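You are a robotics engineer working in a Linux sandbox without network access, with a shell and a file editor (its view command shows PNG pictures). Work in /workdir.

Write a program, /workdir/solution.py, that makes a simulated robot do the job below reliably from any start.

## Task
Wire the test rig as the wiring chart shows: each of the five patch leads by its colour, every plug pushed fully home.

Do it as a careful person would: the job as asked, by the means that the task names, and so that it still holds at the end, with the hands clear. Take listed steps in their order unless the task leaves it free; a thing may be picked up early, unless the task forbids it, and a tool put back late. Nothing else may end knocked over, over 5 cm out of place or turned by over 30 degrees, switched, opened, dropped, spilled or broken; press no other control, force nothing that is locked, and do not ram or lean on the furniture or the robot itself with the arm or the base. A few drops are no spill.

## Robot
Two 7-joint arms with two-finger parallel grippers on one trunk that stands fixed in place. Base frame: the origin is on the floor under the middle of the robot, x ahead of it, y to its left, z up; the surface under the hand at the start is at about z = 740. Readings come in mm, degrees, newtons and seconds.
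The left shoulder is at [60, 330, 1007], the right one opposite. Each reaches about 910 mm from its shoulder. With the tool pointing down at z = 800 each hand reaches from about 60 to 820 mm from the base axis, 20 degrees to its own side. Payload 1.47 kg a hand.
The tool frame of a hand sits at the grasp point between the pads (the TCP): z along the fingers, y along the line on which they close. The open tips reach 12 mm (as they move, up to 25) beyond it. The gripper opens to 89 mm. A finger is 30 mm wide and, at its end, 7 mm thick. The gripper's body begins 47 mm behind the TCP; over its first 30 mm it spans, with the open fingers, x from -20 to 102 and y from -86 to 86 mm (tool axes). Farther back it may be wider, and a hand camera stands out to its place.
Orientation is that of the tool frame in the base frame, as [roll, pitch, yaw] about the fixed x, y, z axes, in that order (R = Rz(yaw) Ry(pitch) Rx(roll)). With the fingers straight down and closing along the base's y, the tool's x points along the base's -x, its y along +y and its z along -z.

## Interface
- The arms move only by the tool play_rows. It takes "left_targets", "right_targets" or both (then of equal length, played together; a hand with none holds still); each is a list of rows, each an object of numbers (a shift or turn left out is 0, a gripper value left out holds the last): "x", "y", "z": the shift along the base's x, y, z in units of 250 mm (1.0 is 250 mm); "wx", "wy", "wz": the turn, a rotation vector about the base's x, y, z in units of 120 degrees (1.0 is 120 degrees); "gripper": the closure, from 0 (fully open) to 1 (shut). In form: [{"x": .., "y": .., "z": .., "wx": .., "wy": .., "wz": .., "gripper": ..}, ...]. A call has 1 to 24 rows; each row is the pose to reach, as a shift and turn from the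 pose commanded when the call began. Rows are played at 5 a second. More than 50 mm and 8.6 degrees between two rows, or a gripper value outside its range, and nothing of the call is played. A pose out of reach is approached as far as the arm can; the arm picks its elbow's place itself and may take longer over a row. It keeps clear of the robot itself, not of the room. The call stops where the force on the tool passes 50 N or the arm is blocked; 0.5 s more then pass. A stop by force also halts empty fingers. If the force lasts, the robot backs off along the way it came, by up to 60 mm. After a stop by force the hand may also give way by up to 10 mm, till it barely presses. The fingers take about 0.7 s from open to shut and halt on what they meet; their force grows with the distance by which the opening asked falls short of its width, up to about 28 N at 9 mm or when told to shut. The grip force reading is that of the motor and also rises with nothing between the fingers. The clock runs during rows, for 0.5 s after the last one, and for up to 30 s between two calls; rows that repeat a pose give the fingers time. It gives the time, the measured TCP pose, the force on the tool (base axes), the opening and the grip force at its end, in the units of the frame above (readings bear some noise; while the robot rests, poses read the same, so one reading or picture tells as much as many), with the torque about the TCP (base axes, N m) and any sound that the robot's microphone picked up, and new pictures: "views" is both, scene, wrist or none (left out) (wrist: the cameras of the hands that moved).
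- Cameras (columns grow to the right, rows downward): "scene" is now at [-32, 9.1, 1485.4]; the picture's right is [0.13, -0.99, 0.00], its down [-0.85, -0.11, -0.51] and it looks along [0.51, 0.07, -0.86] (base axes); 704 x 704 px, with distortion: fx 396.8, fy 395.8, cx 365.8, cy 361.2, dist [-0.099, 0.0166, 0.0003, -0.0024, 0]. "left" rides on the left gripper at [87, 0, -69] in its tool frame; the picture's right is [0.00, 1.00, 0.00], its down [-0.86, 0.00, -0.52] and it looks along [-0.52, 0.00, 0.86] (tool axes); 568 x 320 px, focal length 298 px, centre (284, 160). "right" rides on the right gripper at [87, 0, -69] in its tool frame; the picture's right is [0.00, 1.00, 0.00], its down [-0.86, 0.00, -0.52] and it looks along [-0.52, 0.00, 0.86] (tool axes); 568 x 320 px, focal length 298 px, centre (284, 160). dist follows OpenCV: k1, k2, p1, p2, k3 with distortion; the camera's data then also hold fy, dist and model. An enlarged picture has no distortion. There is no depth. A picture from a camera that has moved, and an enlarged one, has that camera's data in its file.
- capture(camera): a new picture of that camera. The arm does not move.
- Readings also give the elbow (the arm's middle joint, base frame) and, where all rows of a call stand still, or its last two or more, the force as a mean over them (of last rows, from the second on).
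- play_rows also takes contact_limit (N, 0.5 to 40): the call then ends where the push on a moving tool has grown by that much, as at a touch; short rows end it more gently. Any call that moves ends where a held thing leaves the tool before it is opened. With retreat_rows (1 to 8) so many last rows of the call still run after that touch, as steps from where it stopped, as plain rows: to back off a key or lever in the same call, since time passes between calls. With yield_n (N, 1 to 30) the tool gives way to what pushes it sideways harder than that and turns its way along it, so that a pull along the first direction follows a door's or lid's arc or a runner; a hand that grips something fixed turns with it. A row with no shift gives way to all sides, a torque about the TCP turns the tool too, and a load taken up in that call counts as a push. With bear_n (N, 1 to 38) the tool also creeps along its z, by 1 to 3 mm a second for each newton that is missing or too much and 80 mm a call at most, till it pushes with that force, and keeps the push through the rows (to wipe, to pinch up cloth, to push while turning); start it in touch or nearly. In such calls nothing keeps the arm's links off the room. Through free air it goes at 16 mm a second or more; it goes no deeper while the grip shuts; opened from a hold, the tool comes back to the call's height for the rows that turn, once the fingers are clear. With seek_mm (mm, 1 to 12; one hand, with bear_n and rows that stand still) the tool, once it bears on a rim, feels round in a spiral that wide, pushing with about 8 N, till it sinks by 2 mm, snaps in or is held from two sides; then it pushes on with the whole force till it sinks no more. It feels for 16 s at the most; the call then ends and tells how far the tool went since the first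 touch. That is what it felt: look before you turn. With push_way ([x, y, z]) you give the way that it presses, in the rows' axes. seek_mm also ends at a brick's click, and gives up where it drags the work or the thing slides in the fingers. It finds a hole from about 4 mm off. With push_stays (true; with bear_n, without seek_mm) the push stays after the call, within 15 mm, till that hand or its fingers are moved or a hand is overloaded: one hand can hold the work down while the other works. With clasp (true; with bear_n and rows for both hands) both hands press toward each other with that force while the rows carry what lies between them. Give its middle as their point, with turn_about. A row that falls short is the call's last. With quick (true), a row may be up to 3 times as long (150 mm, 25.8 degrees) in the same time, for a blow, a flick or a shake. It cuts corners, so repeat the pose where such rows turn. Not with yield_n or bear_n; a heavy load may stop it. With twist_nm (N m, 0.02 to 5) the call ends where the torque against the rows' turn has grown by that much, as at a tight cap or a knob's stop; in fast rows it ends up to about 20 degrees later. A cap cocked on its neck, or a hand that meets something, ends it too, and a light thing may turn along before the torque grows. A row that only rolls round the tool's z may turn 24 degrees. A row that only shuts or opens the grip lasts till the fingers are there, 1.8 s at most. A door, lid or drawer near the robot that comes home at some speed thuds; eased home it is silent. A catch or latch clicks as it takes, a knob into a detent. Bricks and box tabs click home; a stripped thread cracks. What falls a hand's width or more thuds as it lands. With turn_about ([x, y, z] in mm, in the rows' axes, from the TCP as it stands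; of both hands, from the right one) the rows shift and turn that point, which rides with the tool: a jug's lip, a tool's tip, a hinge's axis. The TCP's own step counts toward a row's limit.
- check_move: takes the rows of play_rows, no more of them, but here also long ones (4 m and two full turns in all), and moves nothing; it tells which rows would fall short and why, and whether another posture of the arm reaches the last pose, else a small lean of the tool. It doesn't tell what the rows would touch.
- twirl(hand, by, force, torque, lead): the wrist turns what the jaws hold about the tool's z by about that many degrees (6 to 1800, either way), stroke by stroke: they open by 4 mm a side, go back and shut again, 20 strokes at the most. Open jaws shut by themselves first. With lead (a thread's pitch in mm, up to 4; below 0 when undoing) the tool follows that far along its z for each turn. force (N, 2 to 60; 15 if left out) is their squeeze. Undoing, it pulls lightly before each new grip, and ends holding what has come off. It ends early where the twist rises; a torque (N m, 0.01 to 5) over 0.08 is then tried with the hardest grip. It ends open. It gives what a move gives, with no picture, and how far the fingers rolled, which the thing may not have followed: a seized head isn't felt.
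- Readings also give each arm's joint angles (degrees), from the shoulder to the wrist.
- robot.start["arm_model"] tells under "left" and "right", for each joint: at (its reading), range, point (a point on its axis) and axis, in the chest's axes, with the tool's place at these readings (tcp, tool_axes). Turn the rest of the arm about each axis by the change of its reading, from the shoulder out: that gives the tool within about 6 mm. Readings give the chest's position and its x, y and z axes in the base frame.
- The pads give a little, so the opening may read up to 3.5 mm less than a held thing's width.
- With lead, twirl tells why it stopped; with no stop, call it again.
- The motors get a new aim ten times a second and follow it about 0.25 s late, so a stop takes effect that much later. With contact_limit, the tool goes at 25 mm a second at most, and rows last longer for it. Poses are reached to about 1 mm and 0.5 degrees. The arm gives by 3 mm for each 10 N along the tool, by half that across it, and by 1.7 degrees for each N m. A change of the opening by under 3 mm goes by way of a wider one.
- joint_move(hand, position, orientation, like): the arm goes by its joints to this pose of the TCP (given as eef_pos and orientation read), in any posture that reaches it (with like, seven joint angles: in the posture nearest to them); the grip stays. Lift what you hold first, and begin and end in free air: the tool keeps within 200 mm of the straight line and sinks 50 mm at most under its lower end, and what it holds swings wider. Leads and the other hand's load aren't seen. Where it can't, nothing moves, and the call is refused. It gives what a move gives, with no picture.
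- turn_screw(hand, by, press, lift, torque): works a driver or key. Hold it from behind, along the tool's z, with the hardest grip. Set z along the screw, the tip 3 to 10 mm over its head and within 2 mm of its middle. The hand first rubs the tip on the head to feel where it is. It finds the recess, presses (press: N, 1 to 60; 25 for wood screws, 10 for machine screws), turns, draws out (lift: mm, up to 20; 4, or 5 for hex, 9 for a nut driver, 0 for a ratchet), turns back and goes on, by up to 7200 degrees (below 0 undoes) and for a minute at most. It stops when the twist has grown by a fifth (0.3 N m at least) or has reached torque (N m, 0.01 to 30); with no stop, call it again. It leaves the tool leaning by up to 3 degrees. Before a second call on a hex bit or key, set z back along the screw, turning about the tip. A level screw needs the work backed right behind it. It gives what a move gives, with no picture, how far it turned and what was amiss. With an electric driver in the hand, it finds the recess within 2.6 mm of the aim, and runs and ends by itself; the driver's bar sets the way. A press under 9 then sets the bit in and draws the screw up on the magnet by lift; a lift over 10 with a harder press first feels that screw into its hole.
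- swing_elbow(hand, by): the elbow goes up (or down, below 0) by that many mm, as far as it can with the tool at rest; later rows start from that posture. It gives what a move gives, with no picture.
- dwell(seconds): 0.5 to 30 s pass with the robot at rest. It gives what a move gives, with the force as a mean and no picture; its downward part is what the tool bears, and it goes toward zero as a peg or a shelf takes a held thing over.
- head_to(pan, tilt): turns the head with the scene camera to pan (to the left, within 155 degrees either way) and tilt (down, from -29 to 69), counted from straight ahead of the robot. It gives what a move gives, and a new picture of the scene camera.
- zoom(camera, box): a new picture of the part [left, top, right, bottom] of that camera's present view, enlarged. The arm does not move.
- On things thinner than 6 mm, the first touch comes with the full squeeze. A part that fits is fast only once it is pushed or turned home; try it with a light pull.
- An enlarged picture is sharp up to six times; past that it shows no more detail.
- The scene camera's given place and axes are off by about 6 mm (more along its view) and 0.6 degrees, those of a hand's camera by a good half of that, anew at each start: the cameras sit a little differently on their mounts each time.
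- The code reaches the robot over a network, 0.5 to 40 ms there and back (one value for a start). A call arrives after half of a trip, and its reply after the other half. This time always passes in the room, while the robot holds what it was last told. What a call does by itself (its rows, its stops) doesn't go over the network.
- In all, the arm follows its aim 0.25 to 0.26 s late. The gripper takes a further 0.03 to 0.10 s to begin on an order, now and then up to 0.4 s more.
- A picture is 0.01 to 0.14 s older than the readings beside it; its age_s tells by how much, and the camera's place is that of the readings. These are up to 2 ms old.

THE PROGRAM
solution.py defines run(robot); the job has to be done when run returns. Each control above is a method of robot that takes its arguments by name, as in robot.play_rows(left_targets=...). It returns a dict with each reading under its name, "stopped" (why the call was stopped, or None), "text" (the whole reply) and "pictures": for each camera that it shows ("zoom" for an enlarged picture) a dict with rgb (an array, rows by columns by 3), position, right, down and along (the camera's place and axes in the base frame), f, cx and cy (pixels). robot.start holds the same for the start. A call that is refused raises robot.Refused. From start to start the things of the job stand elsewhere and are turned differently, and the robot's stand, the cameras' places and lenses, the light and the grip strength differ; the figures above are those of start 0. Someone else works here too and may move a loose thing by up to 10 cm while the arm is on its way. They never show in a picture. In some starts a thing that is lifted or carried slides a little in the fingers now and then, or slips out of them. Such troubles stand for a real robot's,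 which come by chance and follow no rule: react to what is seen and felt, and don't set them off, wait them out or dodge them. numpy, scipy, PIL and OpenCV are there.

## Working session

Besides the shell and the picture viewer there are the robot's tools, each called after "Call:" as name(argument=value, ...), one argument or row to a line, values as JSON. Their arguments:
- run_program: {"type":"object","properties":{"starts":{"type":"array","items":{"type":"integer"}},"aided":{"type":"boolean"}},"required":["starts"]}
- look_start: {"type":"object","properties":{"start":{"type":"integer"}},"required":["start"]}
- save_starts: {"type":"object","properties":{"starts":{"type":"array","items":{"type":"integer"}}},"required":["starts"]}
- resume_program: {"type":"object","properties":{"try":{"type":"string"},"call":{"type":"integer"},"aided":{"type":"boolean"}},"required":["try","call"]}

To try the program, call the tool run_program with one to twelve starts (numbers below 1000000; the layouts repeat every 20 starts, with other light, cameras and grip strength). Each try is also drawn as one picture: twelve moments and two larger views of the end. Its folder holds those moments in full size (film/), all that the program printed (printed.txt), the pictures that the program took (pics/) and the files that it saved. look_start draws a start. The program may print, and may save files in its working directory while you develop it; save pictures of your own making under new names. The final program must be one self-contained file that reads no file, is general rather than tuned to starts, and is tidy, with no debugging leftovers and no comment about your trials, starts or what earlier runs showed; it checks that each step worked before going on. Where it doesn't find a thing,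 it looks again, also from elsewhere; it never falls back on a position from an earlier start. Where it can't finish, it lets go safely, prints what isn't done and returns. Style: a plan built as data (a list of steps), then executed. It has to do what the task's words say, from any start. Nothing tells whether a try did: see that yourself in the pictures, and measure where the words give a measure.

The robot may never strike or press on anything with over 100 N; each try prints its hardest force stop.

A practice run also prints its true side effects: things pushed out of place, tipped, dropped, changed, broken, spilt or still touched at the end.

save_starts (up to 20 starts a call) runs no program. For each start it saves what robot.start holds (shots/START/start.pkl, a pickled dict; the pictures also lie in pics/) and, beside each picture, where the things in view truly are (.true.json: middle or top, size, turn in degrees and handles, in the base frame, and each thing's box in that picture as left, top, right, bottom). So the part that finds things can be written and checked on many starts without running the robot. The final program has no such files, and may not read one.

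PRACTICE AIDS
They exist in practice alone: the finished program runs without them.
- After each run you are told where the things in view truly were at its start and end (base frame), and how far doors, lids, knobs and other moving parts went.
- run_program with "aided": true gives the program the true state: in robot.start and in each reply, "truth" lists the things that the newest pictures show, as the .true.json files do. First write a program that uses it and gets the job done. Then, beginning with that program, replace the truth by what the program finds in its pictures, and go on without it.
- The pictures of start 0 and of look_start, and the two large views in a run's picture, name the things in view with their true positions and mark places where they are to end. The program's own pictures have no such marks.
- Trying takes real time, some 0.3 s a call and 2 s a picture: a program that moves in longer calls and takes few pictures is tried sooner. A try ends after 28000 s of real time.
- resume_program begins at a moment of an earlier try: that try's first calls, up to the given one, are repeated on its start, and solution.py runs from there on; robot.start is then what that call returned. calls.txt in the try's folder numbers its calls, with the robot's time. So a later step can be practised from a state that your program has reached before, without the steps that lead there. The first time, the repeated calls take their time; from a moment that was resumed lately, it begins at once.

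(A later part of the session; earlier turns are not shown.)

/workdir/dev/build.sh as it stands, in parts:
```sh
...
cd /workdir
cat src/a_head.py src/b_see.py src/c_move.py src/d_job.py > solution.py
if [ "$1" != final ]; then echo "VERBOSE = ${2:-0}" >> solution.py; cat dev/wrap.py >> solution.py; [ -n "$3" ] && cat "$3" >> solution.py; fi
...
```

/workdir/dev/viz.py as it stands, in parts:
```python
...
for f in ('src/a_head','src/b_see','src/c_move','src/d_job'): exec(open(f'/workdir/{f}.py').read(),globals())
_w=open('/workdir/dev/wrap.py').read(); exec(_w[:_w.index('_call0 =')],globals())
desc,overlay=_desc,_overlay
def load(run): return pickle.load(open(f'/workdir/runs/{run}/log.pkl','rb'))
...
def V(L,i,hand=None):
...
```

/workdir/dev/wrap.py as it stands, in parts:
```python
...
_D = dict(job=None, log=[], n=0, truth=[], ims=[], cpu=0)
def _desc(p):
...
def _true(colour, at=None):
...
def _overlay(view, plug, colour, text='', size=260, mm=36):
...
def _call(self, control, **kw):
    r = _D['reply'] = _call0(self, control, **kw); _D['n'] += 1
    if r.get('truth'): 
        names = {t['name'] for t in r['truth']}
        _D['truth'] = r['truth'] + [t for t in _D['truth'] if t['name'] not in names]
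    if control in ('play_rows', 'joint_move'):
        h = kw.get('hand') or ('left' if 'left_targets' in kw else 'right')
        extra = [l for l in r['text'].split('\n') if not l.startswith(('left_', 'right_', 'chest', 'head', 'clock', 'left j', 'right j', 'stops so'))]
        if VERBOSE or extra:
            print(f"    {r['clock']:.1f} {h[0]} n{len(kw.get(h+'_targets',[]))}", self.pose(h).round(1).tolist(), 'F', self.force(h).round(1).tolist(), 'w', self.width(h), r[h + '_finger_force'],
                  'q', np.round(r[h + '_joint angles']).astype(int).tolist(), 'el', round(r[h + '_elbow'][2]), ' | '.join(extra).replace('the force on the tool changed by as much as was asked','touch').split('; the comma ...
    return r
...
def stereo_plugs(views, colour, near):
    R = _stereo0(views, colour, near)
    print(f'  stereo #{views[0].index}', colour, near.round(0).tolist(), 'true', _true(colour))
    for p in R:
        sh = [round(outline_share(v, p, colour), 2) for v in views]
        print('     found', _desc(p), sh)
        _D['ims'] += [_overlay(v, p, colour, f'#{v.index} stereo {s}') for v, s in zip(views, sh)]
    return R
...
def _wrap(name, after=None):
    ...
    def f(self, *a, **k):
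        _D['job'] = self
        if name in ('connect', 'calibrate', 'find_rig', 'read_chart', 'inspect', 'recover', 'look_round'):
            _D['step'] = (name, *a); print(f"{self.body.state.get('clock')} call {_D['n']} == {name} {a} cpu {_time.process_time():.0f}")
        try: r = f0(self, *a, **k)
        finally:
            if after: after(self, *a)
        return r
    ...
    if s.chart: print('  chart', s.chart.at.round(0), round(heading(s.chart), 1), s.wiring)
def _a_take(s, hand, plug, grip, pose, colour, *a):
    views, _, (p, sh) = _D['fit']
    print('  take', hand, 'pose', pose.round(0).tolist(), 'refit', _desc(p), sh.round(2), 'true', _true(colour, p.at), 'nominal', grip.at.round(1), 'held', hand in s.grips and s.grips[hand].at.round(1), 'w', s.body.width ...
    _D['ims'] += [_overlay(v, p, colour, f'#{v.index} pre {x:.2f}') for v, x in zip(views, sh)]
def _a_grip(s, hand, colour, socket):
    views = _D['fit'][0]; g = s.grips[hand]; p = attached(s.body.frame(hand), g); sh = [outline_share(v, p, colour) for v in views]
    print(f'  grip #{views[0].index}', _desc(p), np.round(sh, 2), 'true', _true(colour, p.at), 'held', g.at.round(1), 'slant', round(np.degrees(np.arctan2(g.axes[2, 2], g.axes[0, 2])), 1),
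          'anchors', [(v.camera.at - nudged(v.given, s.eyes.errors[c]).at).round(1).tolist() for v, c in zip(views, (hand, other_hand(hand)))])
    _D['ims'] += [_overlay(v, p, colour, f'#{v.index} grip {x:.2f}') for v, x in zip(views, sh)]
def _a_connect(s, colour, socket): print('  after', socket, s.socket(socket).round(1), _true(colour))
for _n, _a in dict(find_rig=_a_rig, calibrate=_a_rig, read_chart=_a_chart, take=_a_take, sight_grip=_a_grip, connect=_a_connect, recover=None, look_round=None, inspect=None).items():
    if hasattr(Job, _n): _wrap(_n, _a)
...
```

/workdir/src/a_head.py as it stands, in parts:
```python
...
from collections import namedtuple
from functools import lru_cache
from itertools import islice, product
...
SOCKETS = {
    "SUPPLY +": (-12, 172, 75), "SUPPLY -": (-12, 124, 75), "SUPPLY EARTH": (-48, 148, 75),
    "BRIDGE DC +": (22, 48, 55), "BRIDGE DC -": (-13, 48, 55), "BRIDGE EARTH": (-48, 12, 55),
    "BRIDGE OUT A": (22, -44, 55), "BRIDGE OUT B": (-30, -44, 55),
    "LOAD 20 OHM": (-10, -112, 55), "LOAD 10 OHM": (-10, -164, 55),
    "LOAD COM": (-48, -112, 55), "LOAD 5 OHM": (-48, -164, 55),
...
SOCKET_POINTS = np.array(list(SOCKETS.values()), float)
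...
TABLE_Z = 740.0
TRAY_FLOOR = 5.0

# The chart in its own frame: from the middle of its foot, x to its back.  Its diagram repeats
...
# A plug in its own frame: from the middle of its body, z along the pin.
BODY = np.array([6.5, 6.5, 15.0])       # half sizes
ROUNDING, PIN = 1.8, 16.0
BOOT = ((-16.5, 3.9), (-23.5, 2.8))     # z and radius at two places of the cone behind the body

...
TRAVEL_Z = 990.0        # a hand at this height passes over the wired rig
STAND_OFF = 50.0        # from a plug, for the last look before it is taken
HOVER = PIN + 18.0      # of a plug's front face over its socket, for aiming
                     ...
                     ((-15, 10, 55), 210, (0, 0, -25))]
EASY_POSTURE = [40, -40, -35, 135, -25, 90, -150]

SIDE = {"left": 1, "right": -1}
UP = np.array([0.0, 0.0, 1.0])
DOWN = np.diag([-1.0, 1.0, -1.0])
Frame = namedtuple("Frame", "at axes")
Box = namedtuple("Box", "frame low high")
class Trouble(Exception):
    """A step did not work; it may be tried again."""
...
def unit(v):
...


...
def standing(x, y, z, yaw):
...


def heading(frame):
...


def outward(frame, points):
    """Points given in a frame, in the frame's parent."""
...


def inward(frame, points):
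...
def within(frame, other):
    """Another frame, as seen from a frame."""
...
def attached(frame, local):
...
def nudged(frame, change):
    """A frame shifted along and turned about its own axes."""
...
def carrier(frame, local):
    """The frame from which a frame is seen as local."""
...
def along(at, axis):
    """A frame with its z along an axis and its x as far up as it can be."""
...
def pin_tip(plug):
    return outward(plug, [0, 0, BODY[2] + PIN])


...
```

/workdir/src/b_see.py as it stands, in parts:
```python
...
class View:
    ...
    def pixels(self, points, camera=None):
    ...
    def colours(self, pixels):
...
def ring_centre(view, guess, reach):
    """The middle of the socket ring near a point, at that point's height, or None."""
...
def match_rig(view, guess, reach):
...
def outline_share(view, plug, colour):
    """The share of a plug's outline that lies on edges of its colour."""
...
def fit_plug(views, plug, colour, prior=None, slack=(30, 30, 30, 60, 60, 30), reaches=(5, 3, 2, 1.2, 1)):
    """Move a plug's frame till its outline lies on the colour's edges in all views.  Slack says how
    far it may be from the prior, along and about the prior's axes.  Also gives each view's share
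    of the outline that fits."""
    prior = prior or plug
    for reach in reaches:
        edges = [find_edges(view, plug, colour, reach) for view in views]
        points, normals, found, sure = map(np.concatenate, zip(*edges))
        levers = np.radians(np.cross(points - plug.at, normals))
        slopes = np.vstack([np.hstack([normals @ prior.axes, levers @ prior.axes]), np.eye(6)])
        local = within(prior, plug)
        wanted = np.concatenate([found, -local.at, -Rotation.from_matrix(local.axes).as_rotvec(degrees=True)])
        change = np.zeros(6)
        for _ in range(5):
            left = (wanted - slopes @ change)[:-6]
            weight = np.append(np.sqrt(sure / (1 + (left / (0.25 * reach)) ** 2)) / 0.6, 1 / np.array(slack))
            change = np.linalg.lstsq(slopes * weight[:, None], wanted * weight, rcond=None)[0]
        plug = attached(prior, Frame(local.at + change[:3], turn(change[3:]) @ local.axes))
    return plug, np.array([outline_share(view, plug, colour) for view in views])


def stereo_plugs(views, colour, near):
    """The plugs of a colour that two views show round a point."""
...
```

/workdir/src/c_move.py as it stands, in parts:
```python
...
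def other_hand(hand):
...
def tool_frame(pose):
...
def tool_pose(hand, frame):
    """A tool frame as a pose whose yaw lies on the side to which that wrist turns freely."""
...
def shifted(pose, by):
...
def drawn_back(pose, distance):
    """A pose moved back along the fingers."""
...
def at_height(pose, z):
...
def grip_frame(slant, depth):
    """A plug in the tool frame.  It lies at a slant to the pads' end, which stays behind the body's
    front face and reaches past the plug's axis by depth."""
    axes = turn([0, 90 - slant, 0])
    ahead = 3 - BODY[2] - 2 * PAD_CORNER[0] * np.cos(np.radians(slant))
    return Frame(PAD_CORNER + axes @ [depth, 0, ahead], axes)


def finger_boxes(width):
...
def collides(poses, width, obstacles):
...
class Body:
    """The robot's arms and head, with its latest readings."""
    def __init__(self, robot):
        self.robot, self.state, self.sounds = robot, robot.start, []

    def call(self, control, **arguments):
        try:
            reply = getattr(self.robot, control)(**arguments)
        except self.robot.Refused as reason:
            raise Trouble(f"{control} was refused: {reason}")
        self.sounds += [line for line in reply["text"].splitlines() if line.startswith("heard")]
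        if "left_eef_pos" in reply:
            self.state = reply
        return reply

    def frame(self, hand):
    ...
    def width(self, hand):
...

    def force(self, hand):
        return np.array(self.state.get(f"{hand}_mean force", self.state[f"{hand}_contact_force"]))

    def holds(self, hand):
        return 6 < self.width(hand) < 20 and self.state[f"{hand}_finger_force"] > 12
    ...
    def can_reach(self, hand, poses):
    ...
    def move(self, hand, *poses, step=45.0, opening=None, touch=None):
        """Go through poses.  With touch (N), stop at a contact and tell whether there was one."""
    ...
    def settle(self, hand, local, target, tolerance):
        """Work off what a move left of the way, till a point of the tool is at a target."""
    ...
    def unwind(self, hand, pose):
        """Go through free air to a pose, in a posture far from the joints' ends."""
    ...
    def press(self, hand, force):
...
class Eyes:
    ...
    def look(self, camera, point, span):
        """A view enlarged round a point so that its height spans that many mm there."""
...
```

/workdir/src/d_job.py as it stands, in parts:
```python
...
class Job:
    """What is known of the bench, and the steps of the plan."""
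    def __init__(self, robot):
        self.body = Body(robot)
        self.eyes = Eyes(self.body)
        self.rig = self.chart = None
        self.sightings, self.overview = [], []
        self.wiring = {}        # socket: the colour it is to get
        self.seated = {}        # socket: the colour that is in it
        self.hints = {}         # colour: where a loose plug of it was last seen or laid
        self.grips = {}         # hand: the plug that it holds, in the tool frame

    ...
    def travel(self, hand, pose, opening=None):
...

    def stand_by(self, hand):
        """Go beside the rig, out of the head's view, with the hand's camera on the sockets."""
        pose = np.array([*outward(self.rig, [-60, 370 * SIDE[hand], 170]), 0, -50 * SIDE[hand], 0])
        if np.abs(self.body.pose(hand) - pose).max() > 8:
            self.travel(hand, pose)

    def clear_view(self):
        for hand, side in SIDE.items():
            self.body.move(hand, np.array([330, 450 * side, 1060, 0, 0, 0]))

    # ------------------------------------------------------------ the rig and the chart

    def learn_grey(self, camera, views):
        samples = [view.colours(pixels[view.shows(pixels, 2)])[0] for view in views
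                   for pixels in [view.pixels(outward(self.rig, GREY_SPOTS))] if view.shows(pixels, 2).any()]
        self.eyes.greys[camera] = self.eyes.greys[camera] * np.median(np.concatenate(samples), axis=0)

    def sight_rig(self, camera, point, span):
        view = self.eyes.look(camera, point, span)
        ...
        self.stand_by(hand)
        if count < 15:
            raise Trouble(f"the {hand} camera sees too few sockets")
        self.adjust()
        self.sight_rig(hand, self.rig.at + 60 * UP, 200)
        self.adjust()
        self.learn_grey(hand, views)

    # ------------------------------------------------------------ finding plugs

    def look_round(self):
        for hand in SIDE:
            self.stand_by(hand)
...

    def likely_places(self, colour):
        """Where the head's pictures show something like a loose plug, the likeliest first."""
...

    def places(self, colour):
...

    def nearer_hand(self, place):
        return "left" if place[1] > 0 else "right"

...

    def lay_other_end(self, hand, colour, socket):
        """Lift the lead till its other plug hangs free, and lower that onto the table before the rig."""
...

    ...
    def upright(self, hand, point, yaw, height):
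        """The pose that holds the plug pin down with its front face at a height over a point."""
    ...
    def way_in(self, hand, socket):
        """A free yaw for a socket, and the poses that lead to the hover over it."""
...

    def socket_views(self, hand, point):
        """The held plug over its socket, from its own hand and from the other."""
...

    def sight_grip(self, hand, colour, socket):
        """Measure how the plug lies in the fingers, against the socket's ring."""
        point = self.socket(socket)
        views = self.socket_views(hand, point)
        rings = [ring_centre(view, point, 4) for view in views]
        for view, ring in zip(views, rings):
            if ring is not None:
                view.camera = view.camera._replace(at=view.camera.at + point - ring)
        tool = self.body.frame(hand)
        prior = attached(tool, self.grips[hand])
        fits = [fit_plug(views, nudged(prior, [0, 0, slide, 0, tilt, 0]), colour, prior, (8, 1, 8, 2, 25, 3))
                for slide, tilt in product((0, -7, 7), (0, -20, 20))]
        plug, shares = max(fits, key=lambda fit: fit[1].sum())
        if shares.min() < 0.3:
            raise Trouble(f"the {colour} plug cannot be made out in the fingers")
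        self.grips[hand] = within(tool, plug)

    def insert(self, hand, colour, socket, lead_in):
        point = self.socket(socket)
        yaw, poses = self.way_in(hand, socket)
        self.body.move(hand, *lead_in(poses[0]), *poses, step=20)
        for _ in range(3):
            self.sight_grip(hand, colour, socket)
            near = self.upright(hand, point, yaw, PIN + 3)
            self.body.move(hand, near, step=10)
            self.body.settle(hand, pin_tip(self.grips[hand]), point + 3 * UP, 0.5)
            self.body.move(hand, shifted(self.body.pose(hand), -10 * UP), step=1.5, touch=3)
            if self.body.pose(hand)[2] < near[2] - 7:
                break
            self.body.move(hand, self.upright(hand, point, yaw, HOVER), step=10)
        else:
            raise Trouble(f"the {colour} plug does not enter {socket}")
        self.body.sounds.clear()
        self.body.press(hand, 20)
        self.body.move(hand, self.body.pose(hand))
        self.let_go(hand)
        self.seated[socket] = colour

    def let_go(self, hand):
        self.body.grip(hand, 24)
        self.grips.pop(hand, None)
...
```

View /workdir/v/a.png

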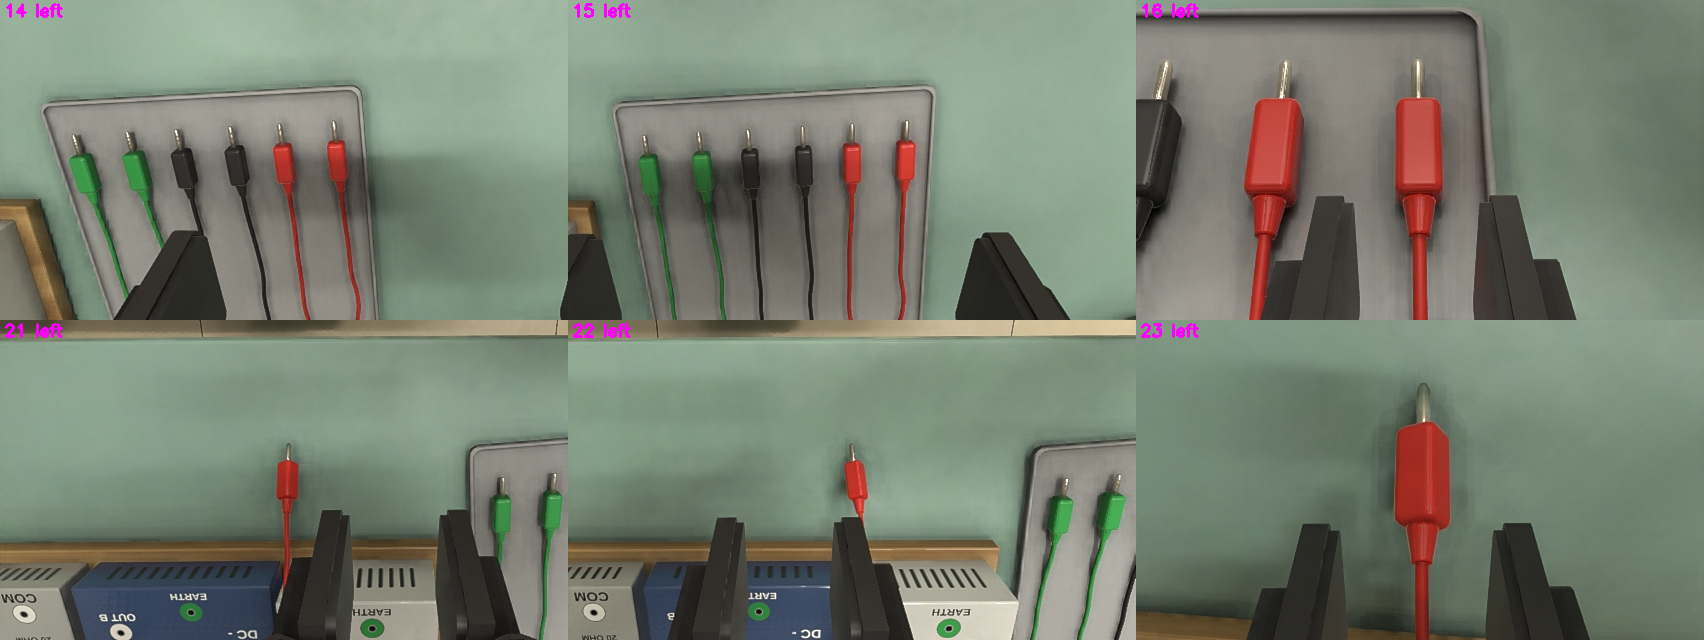

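```bash
cd /workdir; python3 - <<'E'
import re
def sub(path, old, new, count=1):
    s=open(path).read(); assert old in s, (path, old); open(path,'w').write(s.replace(old,new) if count==0 else s.replace(old,new,count))
A,B,C='src/a_head.py','src/b_see.py','src/c_move.py'
sub(A,'''BODY = np.array([6.5, 6.5, 15.0])       # half sizes
ROUNDING, PIN = 1.8, 16.0
''','''FRONT, PIN = 15.0, 16.0                 # z of the body's front face, and the pin's length
BODY = np.array([6.2, 6.2, 14.6])       # half sizes of the body's outline
ROUNDING = 2.5
''')
sub(A,"BODY[2] + PIN]","FRONT + PIN]")
sub(A,"from functools import lru_cache","from contextlib import suppress\nfrom functools import lru_cache")
sub(A,"TRAY_FLOOR = 5.0\n","")
sub(A,'''EASY_POSTURE =''','''LEANING_SLANTS = (60, 52, 68, 45)       # grips with which a plug can be put in
UPRIGHT_SLANTS = (15, 30, 0)            # grips that only serve to move it
AIMS = [(0, 0), (0, 0), (1.5, 0), (-1.5, 0), (0, 1.5), (0, -1.5)]       # from the middle of a socket
EASY_POSTURE =''')
sub(C,"ahead = 3 - BODY[2] -","ahead = 3.5 - FRONT -")
s=open(B).read().rstrip('\n')+'''


def standing_plug(views, colour, socket):
    """The plug of a colour that stands in the socket at a point, or None."""
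    home = Frame(socket + FRONT * UP, DOWN)
    fits = [fit_plug(views, nudged(home, [0, 0, -rise, 0, 0, roll]), colour, home, (0.5, 0.5, 10, 1, 1, 60), (3, 2, 1))
            for rise, roll in product((0, 5, 10), (-22, 22))]
    plug, shares = max(fits, key=lambda fit: fit[1].sum())
    return plug if shares.max() > 0.4 else None


def clutter(view, plug):
    """How much contrast a view shows beside a plug, where the fingers come down."""
    strips = [[(-BODY[0], side * y, z) for y in range(14, 23)] for side, z in product((1, -1), range(-15, 15, 3))]
    rgb = view.colours(view.pixels(outward(along(plug.at, plug.axes[:, 2]), strips)))
    return np.abs(np.diff(rgb, axis=1)).mean()

'''
open(B,'w').write(s)
sub(C,'''        self.sounds += [line for line in reply["text"].splitlines() if line.startswith("heard")]
''','''        self.sounds += "".join(line for line in reply["text"].splitlines() if line.startswith("heard"))
''')
sub(C,"robot, robot.start, []","robot, robot.start, \"\"")
sub(C,'''    def force(self, hand):
        return np.array(self.state.get(f"{hand}_mean force", self.state[f"{hand}_contact_force"]))

''','''    def wound_up(self, hand):
        strays = np.abs(np.subtract(self.state[f"{hand}_joint angles"], EASY_POSTURE))
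        return np.any(strays[[0, 2, 4]] > (50, 55, 100))

''')
sub(C,"for _ in range(5):\n            miss = target","for _ in range(4):\n            miss = target")
sub('dev/wrap.py',"self.force(h).round(1).tolist()","r.get(h+'_mean force', r[h+'_contact_force'])")
d=open('src/d_job.py').read()
head=d[:d.index('    # ------------------------------------------------------------ finding plugs')]
head=head.replace('''        self.hints = {}         # colour: where a loose plug of it was last seen or laid
''','''        self.entered = set()    # the sockets into which a pin has gone
        self.hints = {}         # colour: where a loose plug of it was laid
''')
head=head[:head.index('    def clear_view')]+'''    def park(self, hand):
        """Go high up at the robot's side, and bring the arm into an easy posture."""
        pose = np.array([330, 450 * SIDE[hand], 1060, 0, 0, 0])
        with suppress(Trouble):
            self.travel(hand, pose)
        self.body.unwind(hand, pose)

    def hand_for(self, *places):
        """The hand on the side of some places, once the other one is out of its way."""
        hand = "left" if inward(self.rig, places)[:, 1].sum() > 0 else "right"
        self.stand_by(other_hand(hand))
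        if self.body.wound_up(hand):
            self.park(hand)
        return hand

'''+head[head.index('    # ------------------------------------------------------------ the rig and the chart'):]
tail='''    def follow_rig(self):
        """Take the rig's new place if it has been moved."""
        view = self.eyes.look("scene", self.rig.at + 55 * UP, 620)
        (near, near_fit), (far, far_fit) = (match_rig(view, self.rig, reach) for reach in ((0, 0, 0), (110, 110, 15)))
        rig, fit = (far, far_fit) if far_fit > near_fit + 0.1 else (near, near_fit)
        if fit > 0.25 and np.abs(outward(rig, SOCKET_POINTS) - outward(self.rig, SOCKET_POINTS)).max() > 3.5:
            self.rig = rig

    # ------------------------------------------------------------ finding plugs

    def look_round(self):
        for hand in SIDE:
            self.stand_by(hand)
        self.follow_rig()
        self.overview = [self.eyes.look("scene", outward(self.rig, [-30, 290 * side, 0]), 680) for side in (1, -1)]

'''+d[d.index('    def likely_places'):d.index('    def nearer_hand')]+'''    def two_views(self, hand, place, back, lean, span):
        views = []
        for offset in (80, -50):
            self.travel(hand, np.array([place[0] - back, place[1] + offset * SIDE[hand], TRAVEL_Z, 0, 0, lean]))
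            views.append(self.eyes.look(hand, place, span))
        return views

    def find_plugs(self, colour, socket):
        """The loose plugs of a colour at the first place that has any, and the hand that saw them."""
        for place in self.places(colour):
            hand = self.hand_for(place, self.socket(socket))
            views = self.two_views(hand, place, 55, 10, 240)
            plugs = [plug for plug in stereo_plugs(views, colour, place)
                     if all(np.linalg.norm(plug.at - self.socket(name) - FRONT * UP) > 12 for name in self.seated)]
            if plugs:
                return hand, sorted(plugs, key=lambda plug: sum(clutter(view, plug) for view in views))
        raise Trouble(f"no loose {colour} plug is in sight")

    def check_socket(self, views, socket):
        """Note whether the views show a socket's plug home.  Gives the plug if it stands there."""
        point, colour = self.socket(socket), self.wiring[socket]
        plug = standing_plug(views, colour, point)
        self.seated.pop(socket, None)
        if plug and plug.at[2] - FRONT - point[2] < 1.5:
            self.seated[socket] = colour
        return plug

    def inspect(self):
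        """Look whether the plugs are still home."""
        for hand in SIDE:
            self.stand_by(hand)
        self.follow_rig()
        for hand, side in SIDE.items():
            middle = outward(self.rig, [-15, 100 * side, 80])
            views = [self.eyes.look("scene", middle, 230), self.eyes.look(hand, middle, 150)]
            for socket in [name for name in self.seated if SOCKETS[name][1] * side > 0]:
                self.check_socket(views, socket)

    # ------------------------------------------------------------ taking a plug

    def grasps(self, hand, plug, slants):
        """Ways to take a plug as (cost, grip, pose), the best first."""
        level = along(plug.at, plug.axes[:, 2])
        roll = heading(within(level, plug))
        ways = []
        for slant, depth, spin in product(slants, (8, 6, 4), range(-180, 180, 10)):
            grip = grip_frame(slant, depth)
            pose = tool_pose(hand, carrier(nudged(level, [0, 0, 0, 0, 0, spin]), grip))
            if abs(pose[4]) < 40 and -45 < pose[5] < 68:
                skew = abs((spin - roll + 45) % 90 - 45)
                cost = (abs(slant - slants[0]) / 8 + (8 - depth) / 4 + abs(pose[4]) / 15 + (skew / 12) ** 2
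                        + abs(pose[3]) / 60)
                ways.append((cost, grip, pose))
        return sorted(ways, key=lambda way: way[0])

    def free_grasp(self, hand, plug, slants, opening):
        """The best (grip, pose) for a plug that is free and in reach, or None."""
        lowest = min(pin_tip(plug)[2] - 1, plug.at[2] - np.abs(plug.axes[2]) @ BODY)
        ground = Box(standing(*plug.at[:2], min(lowest, plug.at[2] - 6.5), 0), (-60, -60, -20), (60, 60, 0))
        obstacles = self.obstacles() + [ground]
        free = (way for way in self.grasps(hand, plug, slants)
                if not collides([drawn_back(way[2], d) for d in (0, 25, STAND_OFF)], opening, obstacles))
        for _, grip, pose in islice(free, 4):
            if self.body.can_reach(hand, [drawn_back(pose, STAND_OFF), pose]):
                return grip, pose
        return None

    def take(self, hand, plugs, colour, slants):
        """Take the first of some plugs that a hand can get at.  Tells whether there was one."""
        for plug in plugs:
            opening = 22 if abs(plug.axes[2, 2]) < 0.15 else 30
            way = self.free_grasp(hand, plug, slants, opening)
            if way:
                self.stand_by(other_hand(hand))
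                self.travel(hand, drawn_back(way[1], STAND_OFF), opening)
                plug = self.sight_plug(hand, plug, colour)
                self.close_on(hand, plug, *(self.free_grasp(hand, plug, slants, opening) or way))
                return True
        return False

    def fingers(self, hand):
        return [Box(self.body.frame(hand), *box) for box in finger_boxes(self.body.width(hand))]

    def sight_plug(self, hand, plug, colour):
        view = self.eyes.look(hand, plug.at, 90)
        view.fingers = self.fingers(hand)
        plug, shares = fit_plug([view], plug, colour, slack=(1.5, 1.5, 1.5, 4, 4, 8))
        if shares[0] < 0.35:
            raise Trouble(f"the {colour} plug is no longer in its place")
        return plug

    def close_on(self, hand, plug, grip, pose):
        """Come down on a plug in the plane of the pads, and grip it."""
        across = tool_frame(pose).axes[:, 1]
        lift = 8 * unit(UP - across[2] * across)
        near = shifted(pose, lift)
        self.body.move(hand, drawn_back(near, 25), near, step=15)
        self.body.settle(hand, grip.at, outward(tool_frame(near), grip.at), 1.0)
        self.body.move(hand, shifted(self.body.pose(hand), -lift), step=2, touch=3)
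        self.body.grip(hand, 0)
        if not self.body.holds(hand):
            raise Trouble("the fingers missed the plug")
        self.grips[hand] = Frame(within(self.body.frame(hand), plug).at * [1, 0, 1], grip.axes)

    def let_go(self, hand):
        self.body.grip(hand, 24)
        self.body.move(hand, drawn_back(self.body.pose(hand), 60), step=15)

    def put_down(self, hand):
        """Lay the held plug on the free table before the rig."""
        start = self.body.pose(hand)
        y = np.clip(inward(self.rig, start[:3])[1], -120, 120)
        over = np.array([*outward(self.rig, [-150, y, 170]), 0, 0, 10])
        self.body.move(hand, at_height(start, max(start[2] + 40, over[2])), over, shifted(over, -90 * UP), step=15)
        self.body.move(hand, shifted(over, -145 * UP), step=4, touch=4)
        self.let_go(hand)

'''+d[d.index('    def lay_other_end'):d.index('    def socket_views')].replace('BODY[2]','FRONT')+'''    def sight_grip(self, hand, colour, socket):
        """Measure how the plug lies in the fingers, from both hands and against the socket's ring."""
        point = self.socket(socket)
        views = [self.eyes.look(camera, point + 38 * UP, 100) for camera in (hand, other_hand(hand))]
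        for view in views:
            view.fingers = self.fingers(hand)
            ring = ring_centre(view, point, 4)
            if ring is not None:
                view.camera = view.camera._replace(at=view.camera.at + point - ring)
        tool = self.body.frame(hand)
        prior = attached(tool, self.grips[hand])
        rolls = (0,) if self.body.width(hand) < 14.5 else (-30, 30)
        fits = [fit_plug(views, nudged(prior, [0, 0, slide, 0, tilt, roll]), colour, prior, (8, 1, 8, 2, 25, 3 + abs(roll)))
                for slide, tilt, roll in product((0, -7, 7), (0, -20, 20), rolls)]
        plug, shares = max(fits, key=lambda fit: fit[1].sum())
        if shares.min() < 0.3:
            raise Trouble(f"the {colour} plug cannot be made out in the fingers")
        plug = within(tool, plug)
        sideways = unit(np.cross([0, 1, 0], plug.axes[:, 2]))
        self.grips[hand] = Frame(plug.at, np.stack([sideways, np.cross(plug.axes[:, 2], sideways), plug.axes[:, 2]], 1))

    def enter(self, hand, colour, socket):
        """Carry the held plug to a socket and bring its pin into the hole."""
        point, start = self.socket(socket), self.body.pose(hand)
        yaw, (gate, hover) = self.way_in(hand, socket)
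        rise = [shifted(start, 30 * UP), np.append(start[:2], gate[2:])] if start[2] < gate[2] else []
        self.body.move(hand, *rise, gate, hover, step=20)
        for aim in AIMS:
            self.sight_grip(hand, colour, socket)
            if collides([self.upright(hand, point, yaw, PIN / 2)], 14, self.obstacles(but=socket)):
                raise Trouble(f"the {colour} plug has slid too far in the fingers")
            target, tip = point + [*aim, 0], pin_tip(self.grips[hand])
            self.body.move(hand, self.upright(hand, target, yaw, PIN + 4), step=10)
            self.body.settle(hand, tip, target + 4 * UP, 0.7)
            self.body.move(hand, shifted(self.body.pose(hand), -13 * UP), step=1.5, touch=6)
            if outward(self.body.frame(hand), tip)[2] < point[2] - 3:
                self.entered.add(socket)
                return
            self.body.move(hand, self.upright(hand, point, yaw, HOVER), step=10)
        raise Trouble(f"the {colour} plug does not enter {socket}")

    def push_home(self, hand, colour, socket):
        self.body.sounds = ""
        for force in (20, 30):
            if "snap" not in self.body.sounds:
                self.body.press(hand, force)
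        self.let_go(hand)
        if "snap" not in self.body.sounds:
            raise Trouble(f"the {colour} plug did not snap into {socket}")
        self.seated[socket] = colour

    def mend(self, colour, socket):
        """Look closely at a socket that has had its plug, and push that home if it stands too high."""
        point = self.socket(socket)
        hand = self.hand_for(point)
        plug = self.check_socket(self.two_views(hand, point + 20 * UP, 110, -5, 90), socket)
        if plug and socket not in self.seated and self.take(hand, [plug], colour, LEANING_SLANTS):
            self.push_home(hand, colour, socket)

    def connect(self, colour, socket):
        if socket in self.entered:
            self.mend(colour, socket)
        if socket in self.seated:
            return
        hand, plugs = self.find_plugs(colour, socket)
        for slants, hand in product((LEANING_SLANTS, UPRIGHT_SLANTS), (hand, other_hand(hand))):
            if self.take(hand, plugs, colour, slants):
                break
        else:
            raise Trouble(f"no hand can take the {colour} plug")
        if slants == UPRIGHT_SLANTS:
            raise Trouble(f"the {colour} plug has to be laid down afresh")
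        if colour not in self.seated.values():
            self.lay_other_end(hand, colour, socket)
        self.enter(hand, colour, socket)
        self.push_home(hand, colour, socket)

    def recover(self):
        """After a trouble: put down what is held, and take the hands out of the way."""
        self.overview = []
        for hand in SIDE:
            with suppress(Trouble):
                if self.body.holds(hand):
                    self.put_down(hand)
            with suppress(Trouble):
                if not self.stands_by(hand):
                    with suppress(Trouble):
                        self.let_go(hand)
                    self.park(hand)

    def wiring_plan(self):
        """The leads from the back of the rig to its front, each from its outer socket inward."""
        def order(socket):
            lead = [SOCKETS[name][0] for name, colour in self.wiring.items() if colour == self.wiring[socket]]
            return -sum(lead), self.wiring[socket], -abs(SOCKETS[socket][1])
        return [("connect", self.wiring[socket], socket) for socket in sorted(self.wiring, key=order)
                if socket not in self.seated]


PREPARATION = [("park", "left"), ("park", "right"), ("find_rig",), ("read_chart",), ("calibrate", "left"),
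               ("calibrate", "right"), ("look_round",)]
ATTEMPTS, ROUNDS = 3, 3


def attempt(job, name, *arguments):
    """Carry out a step, again if need be.  Tells whether it worked."""
    for _ in range(ATTEMPTS):
        try:
            getattr(job, name)(*arguments)
            return True
        except Trouble as trouble:
            print(f"{name} {' '.join(arguments)}: {trouble}")
            job.recover()
    return False


def run(robot):
    job = Job(robot)
    if not all(attempt(job, *step) for step in PREPARATION):
        print("Not done: no lead is connected.")
        return
    for _ in range(ROUNDS):
        plan = job.wiring_plan()
        if plan:
            for step in plan + [("inspect",)]:
                attempt(job, *step)
    missing = [f"{colour} to {socket}" for _, colour, socket in job.wiring_plan()]
    print(f"Not done: {', '.join(missing)}." if missing else "All five leads are connected.")
'''
head=head.replace('''    def stand_by(self, hand):
        """Go beside the rig, out of the head's view, with the hand's camera on the sockets."""
        pose = np.array([*outward(self.rig, [-60, 370 * SIDE[hand], 170]), 0, -50 * SIDE[hand], 0])
        if np.abs(self.body.pose(hand) - pose).max() > 8:
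            self.travel(hand, pose)
''','''    def stand_by_pose(self, hand):
        """Beside the rig, out of the head's view, with the hand's camera on the sockets."""
        return np.array([*outward(self.rig, [-60, 370 * SIDE[hand], 170]), 0, -50 * SIDE[hand], 0])

    def stands_by(self, hand):
        return self.rig and np.abs(self.body.pose(hand) - self.stand_by_pose(hand)).max() < 8

    def stand_by(self, hand):
        if not self.stands_by(hand):
            if self.body.wound_up(hand):
                self.park(hand)
            self.travel(hand, self.stand_by_pose(hand))
''')
open('src/d_job.py','w').write(head+tail)
w=open('dev/wrap.py').read()
a=w.index('def _a_take'); b=w.index('def _a_grip')
w=w[:a]+'''def _a_plug(s, hand, plug, colour):
    views, _, (p, sh) = _D['fit']; _D['colour'] = colour
    print(f'  refit #{views[0].index}', _desc(p), sh.round(2), 'true', _true(colour, p.at))
    _D['ims'] += [_overlay(v, p, colour, f'#{v.index} pre {x:.2f}') for v, x in zip(views, sh)]
def _a_close(s, hand, plug, grip, pose):
    print('  closed', hand, 'pose', pose.round(0).tolist(), 'nominal', grip.at.round(1), 'held', hand in s.grips and s.grips[hand].at.round(1), 'w', s.body.width(hand), 'true', _true(_D['colour'], plug.at))
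_stand0 = standing_plug
def standing_plug(views, colour, socket):
    p = _stand0(views, colour, socket)
    print(f'  standing #{views[0].index}', colour, p and ((p.at - socket - FRONT * UP).round(1).tolist(), [round(outline_share(v, p, colour), 2) for v in views]))
    _D['ims'] += [_overlay(v, p or Frame(socket + FRONT * UP, DOWN), colour, f'#{v.index} stand {bool(p)}') for v in views]
    return p
_settle0 = Body.settle
def _settle(self, hand, local, target, tol):
    n = _D['n']; _settle0(self, hand, local, target, tol); _D['tip'] = (hand, local, target)
    if tol < 1: print('   settled', _D['n'] - n, (outward(self.frame(hand), local) - target).round(1))
Body.settle = _settle
_move0 = Body.move
def _move(self, hand, *p, **k):
    r = _move0(self, hand, *p, **k)
    if k.get('touch') == 6: print('   probe', r, (outward(self.frame(hand), _D['tip'][1]) - _D['tip'][2] + 4 * UP).round(1))
    return r
Body.move = _move
'''+w[b:]
w=w.replace("take=_a_take,","sight_plug=_a_plug, close_on=_a_close, follow_rig=lambda s: print('  rig now', s.rig.at.round(1), round(heading(s.rig), 2)), park=None, mend=None, put_down=None,")
w=w.replace("'recover', 'look_round'):","'recover', 'look_round', 'park', 'mend', 'put_down'):")
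w=w.replace("[round(outline_share(v, p, colour), 2) for v in views]\n        print('     found', _desc(p), sh)","[round(outline_share(v, p, colour), 2) for v in views]\n        print('     found', _desc(p), sh, 'clutter', round(float(sum(clutter(v, p) for v in views)), 3))")
open('dev/wrap.py','w').write(w)
E
dev/build.sh dev 0; cat > dev/t6.py <<'E'
from viz import *
L=load('008_start0')
for a,b,near in ((14,15,[355,445,752]),(21,22,[330,122,760])):
    vs=[V(L,a),V(L,b)]
    for col in ('red','black','green'):
        t=time.time(); R=stereo_plugs(vs,col,np.array(near,float))
        for p in R: print(col,desc(p),[round(outline_share(v,p,col),2) for v in vs],[round(float(clutter(v,p)),3) for v in vs])
        print(round(time.time()-t,1))
E
python3 dev/t6.py
```

```text
red c[354.5, 445.4, 751.6] psi 3 tilt 92.3 roll -4 [0.83, 0.86] [0.005, 0.006]
red c[352.6, 485.2, 751.5] psi 4 tilt 93.7 roll 0 [0.85, 0.81] [0.039, 0.052]
3.1
black c[356.5, 409.2, 750.8] psi 3 tilt 89.0 roll -1 [0.88, 0.85] [0.006, 0.006]
black c[358.7, 369.1, 750.7] psi 3 tilt 90.2 roll 5 [0.9, 0.78] [0.006, 0.007]
2.4
green c[362.6, 293.0, 750.4] psi 4 tilt 88.1 roll 2 [0.83, 0.81] [0.044, 0.026]
green c[360.4, 333.1, 750.7] psi 3 tilt 90.3 roll 2 [0.84, 0.79] [0.01, 0.007]
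2.5
red c[328.6, 124.4, 759.2] psi 5 tilt 46.7 roll -25 [0.91, 0.95] [0.006, 0.012]
1.0
1.9
green c[359.1, 329.7, 750.4] psi 2 tilt 90.7 roll -4 [0.81, 0.82] [0.003, 0.02]
green c[363.0, 291.0, 749.2] psi 1 tilt 87.9 roll -10 [0.71, 0.8] [0.012, 0.028]
2.2
```

Call:
run_program(
  starts=[0],
  aided=true,
)

```text
start 0: the program ran to its end; ended at 831 s after 578 calls; force stops 0; side effects: none; picture: runs/009_start0/film.png
truly, at the start (base frame, mm): red patch lead middle [458.0, 471.0, 748.0]; red banana plug middle [352.0, 485.0, 751.0], turned -87.0 degrees; red banana plug middle [354.0, 445.0, 751.0], turned -87.0 degrees; black patch lead middle [462.0, 394.0, 748.0]; black banana plug middle [356.0, 409.0, 751.0], turned -87.0 degrees; black banana plug middle [358.0, 369.0, 751.0], turned -87.0 degrees; green patch lead middle [466.0, 319.0, 748.0]; green banana plug middle [360.0, 333.0, 751.0], turned -87.0 degrees; green banana plug middle [362.0, 293.0, 751.0], turned -87.0 degrees; yellow patch lead middle [424.0, -240.0, 748.0]; yellow banana plug middle [321.0, -213.0, 751.0], turned -94.0 degrees; yellow banana plug middle [319.0, -253.0, 751.0], turned -94.0 degrees; blue patch lead middle [420.0, -316.0, 748.0]; blue banana plug middle [316.0, -289.0, 751.0], turned -94.0 degrees; blue banana plug middle [314.0, -329.0, 751.0], turned -94.0 degrees; test rig middle [470.0, 40.0, 783.0], turned -90.0 degrees
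truly, at the end (base frame, mm): red patch lead middle [497.0, 231.0, 819.0]; red banana plug middle [387.0, 253.0, 749.0], turned 179.0 degrees; red banana plug middle [458.0, 212.0, 827.0], turned -90.0 degrees; black patch lead middle [465.0, 389.0, 748.0]; black banana plug middle [361.0, 410.0, 751.0], turned -92.0 degrees; black banana plug middle [358.0, 369.0, 751.0], turned -87.0 degrees; green patch lead middle [466.0, 122.0, 865.0]; green banana plug middle [422.0, 188.0, 827.0], turned -90.0 degrees; green banana plug middle [422.0, 52.0, 807.0], turned 1.0 degrees; yellow patch lead middle [510.0, -69.0, 894.0]; yellow banana plug middle [492.0, -4.0, 807.0], turned -91.0 degrees; yellow banana plug middle [460.0, -124.0, 807.0], turned -90.0 degrees; blue patch lead middle [473.0, -51.0, 888.0]; blue banana plug middle [440.0, -4.0, 807.0], turned -180.0 degrees; blue banana plug middle [422.0, -72.0, 807.0], turned -91.0 degrees; second lead tray middle [388.0, -314.0, 744.0], turned -94.0 degrees
 call 521 == park ('right',) cpu 156
800.1 call 523 == connect ('black', 'BRIDGE DC -') cpu 156
800.1 call 523 == look_round () cpu 156
  rig now [470.3  40.3 740.2] 0.01
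    808.2 r n11 [586.4, -588.2, 988.1, -0.1, 9.4, 8.1] F [-0.5, -0.9, 0.5] w 23.8 0.0 q [121, -82, -58, 58, -90, 129, -175] el 1073 right hand out of reach, approached as far as the arm can: row 10 (row 10: joint 7 at its end (1 is at the shoulder); short by 31.0 mm and 4.0 degrees)
  after BRIDGE DC - [457.3  88.2 795.2] [([361.0, 410.0, 751.0], -92.0, 90), ([358.0, 369.0, 751.0], -87.0, 90)]
connect black BRIDGE DC -: the right hand did not arrive: None
808.2 call 528 == recover () cpu 159
    809.9 r n4 [586.4, -589.2, 989.8, -0.5, 9.8, 8.1] F [0.1, -0.2, 0.4] w 23.8 0.0 q [121, -81, -60, 57, -87, 128, -175] el 1085 right hand out of reach, approached as far as the arm can: row 1 (row 1: joint 7 at its end (1 is at the shoulder); short by 14.0 mm and 0.0 degrees)
809.9 call 530 == park ('right',) cpu 159
813.4 call 532 == connect ('black', 'BRIDGE DC -') cpu 159
813.4 call 532 == look_round () cpu 159
  rig now [470.3  40.3 740.2] 0.01
    821.4 r n11 [585.4, -587.1, 990.7, 0.1, 9.3, 8.1] F [0.4, 0.3, -0.1] w 23.8 0.1 q [121, -81, -60, 58, -87, 128, -175] el 1080 right hand out of reach, approached as far as the arm can: row 10 (row 10: joint 7 at its end (1 is at the shoulder); short by 29.0 mm and 4.0 degrees)
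  after BRIDGE DC - [457.3  88.2 795.2] [([361.0, 410.0, 751.0], -92.0, 90), ([358.0, 369.0, 751.0], -87.0, 90)]
connect black BRIDGE DC -: the right hand did not arrive: None
821.4 call 537 == recover () cpu 161
    823.0 r n5 [584.5, -589.0, 992.6, -0.4, 9.2, 8.1] F [0.4, 0.7, -0.4] w 23.8 0.1 q [121, -81, -60, 58, -87, 128, -175] el 1081 right hand out of reach, approached as far as the arm can: row 1 (row 1: joint 7 at its end (1 is at the shoulder); short by 11.0 mm and 0.0 degrees)
823.0 call 539 == park ('right',) cpu 162
826.6 call 541 == inspect () cpu 162
  rig now [470.3  40.3 740.2] 0.01
  standing #189 green ([0.1, -0.2, 0.9], [0.45, 0.84])
  standing #189 green ([-0.2, -0.2, -0.1], [0.59, 0.9])
  standing #189 red ([0.2, -0.0, 1.2], [0.55, 0.92])
  standing #191 yellow ([-0.2, -0.0, 0.4], [0.71, 0.93])
  standing #191 yellow ([-0.1, 0.1, 0.3], [0.7, 0.79])
  standing #191 blue ([-0.3, 0.1, 0.4], [0.81, 0.77])
  standing #191 blue ([-0.0, 0.1, -0.2], [0.91, 0.56])
Not done: red to BRIDGE DC +, black to SUPPLY -, black to BRIDGE DC -.
calls 547 pictures 193 cpu 166
```

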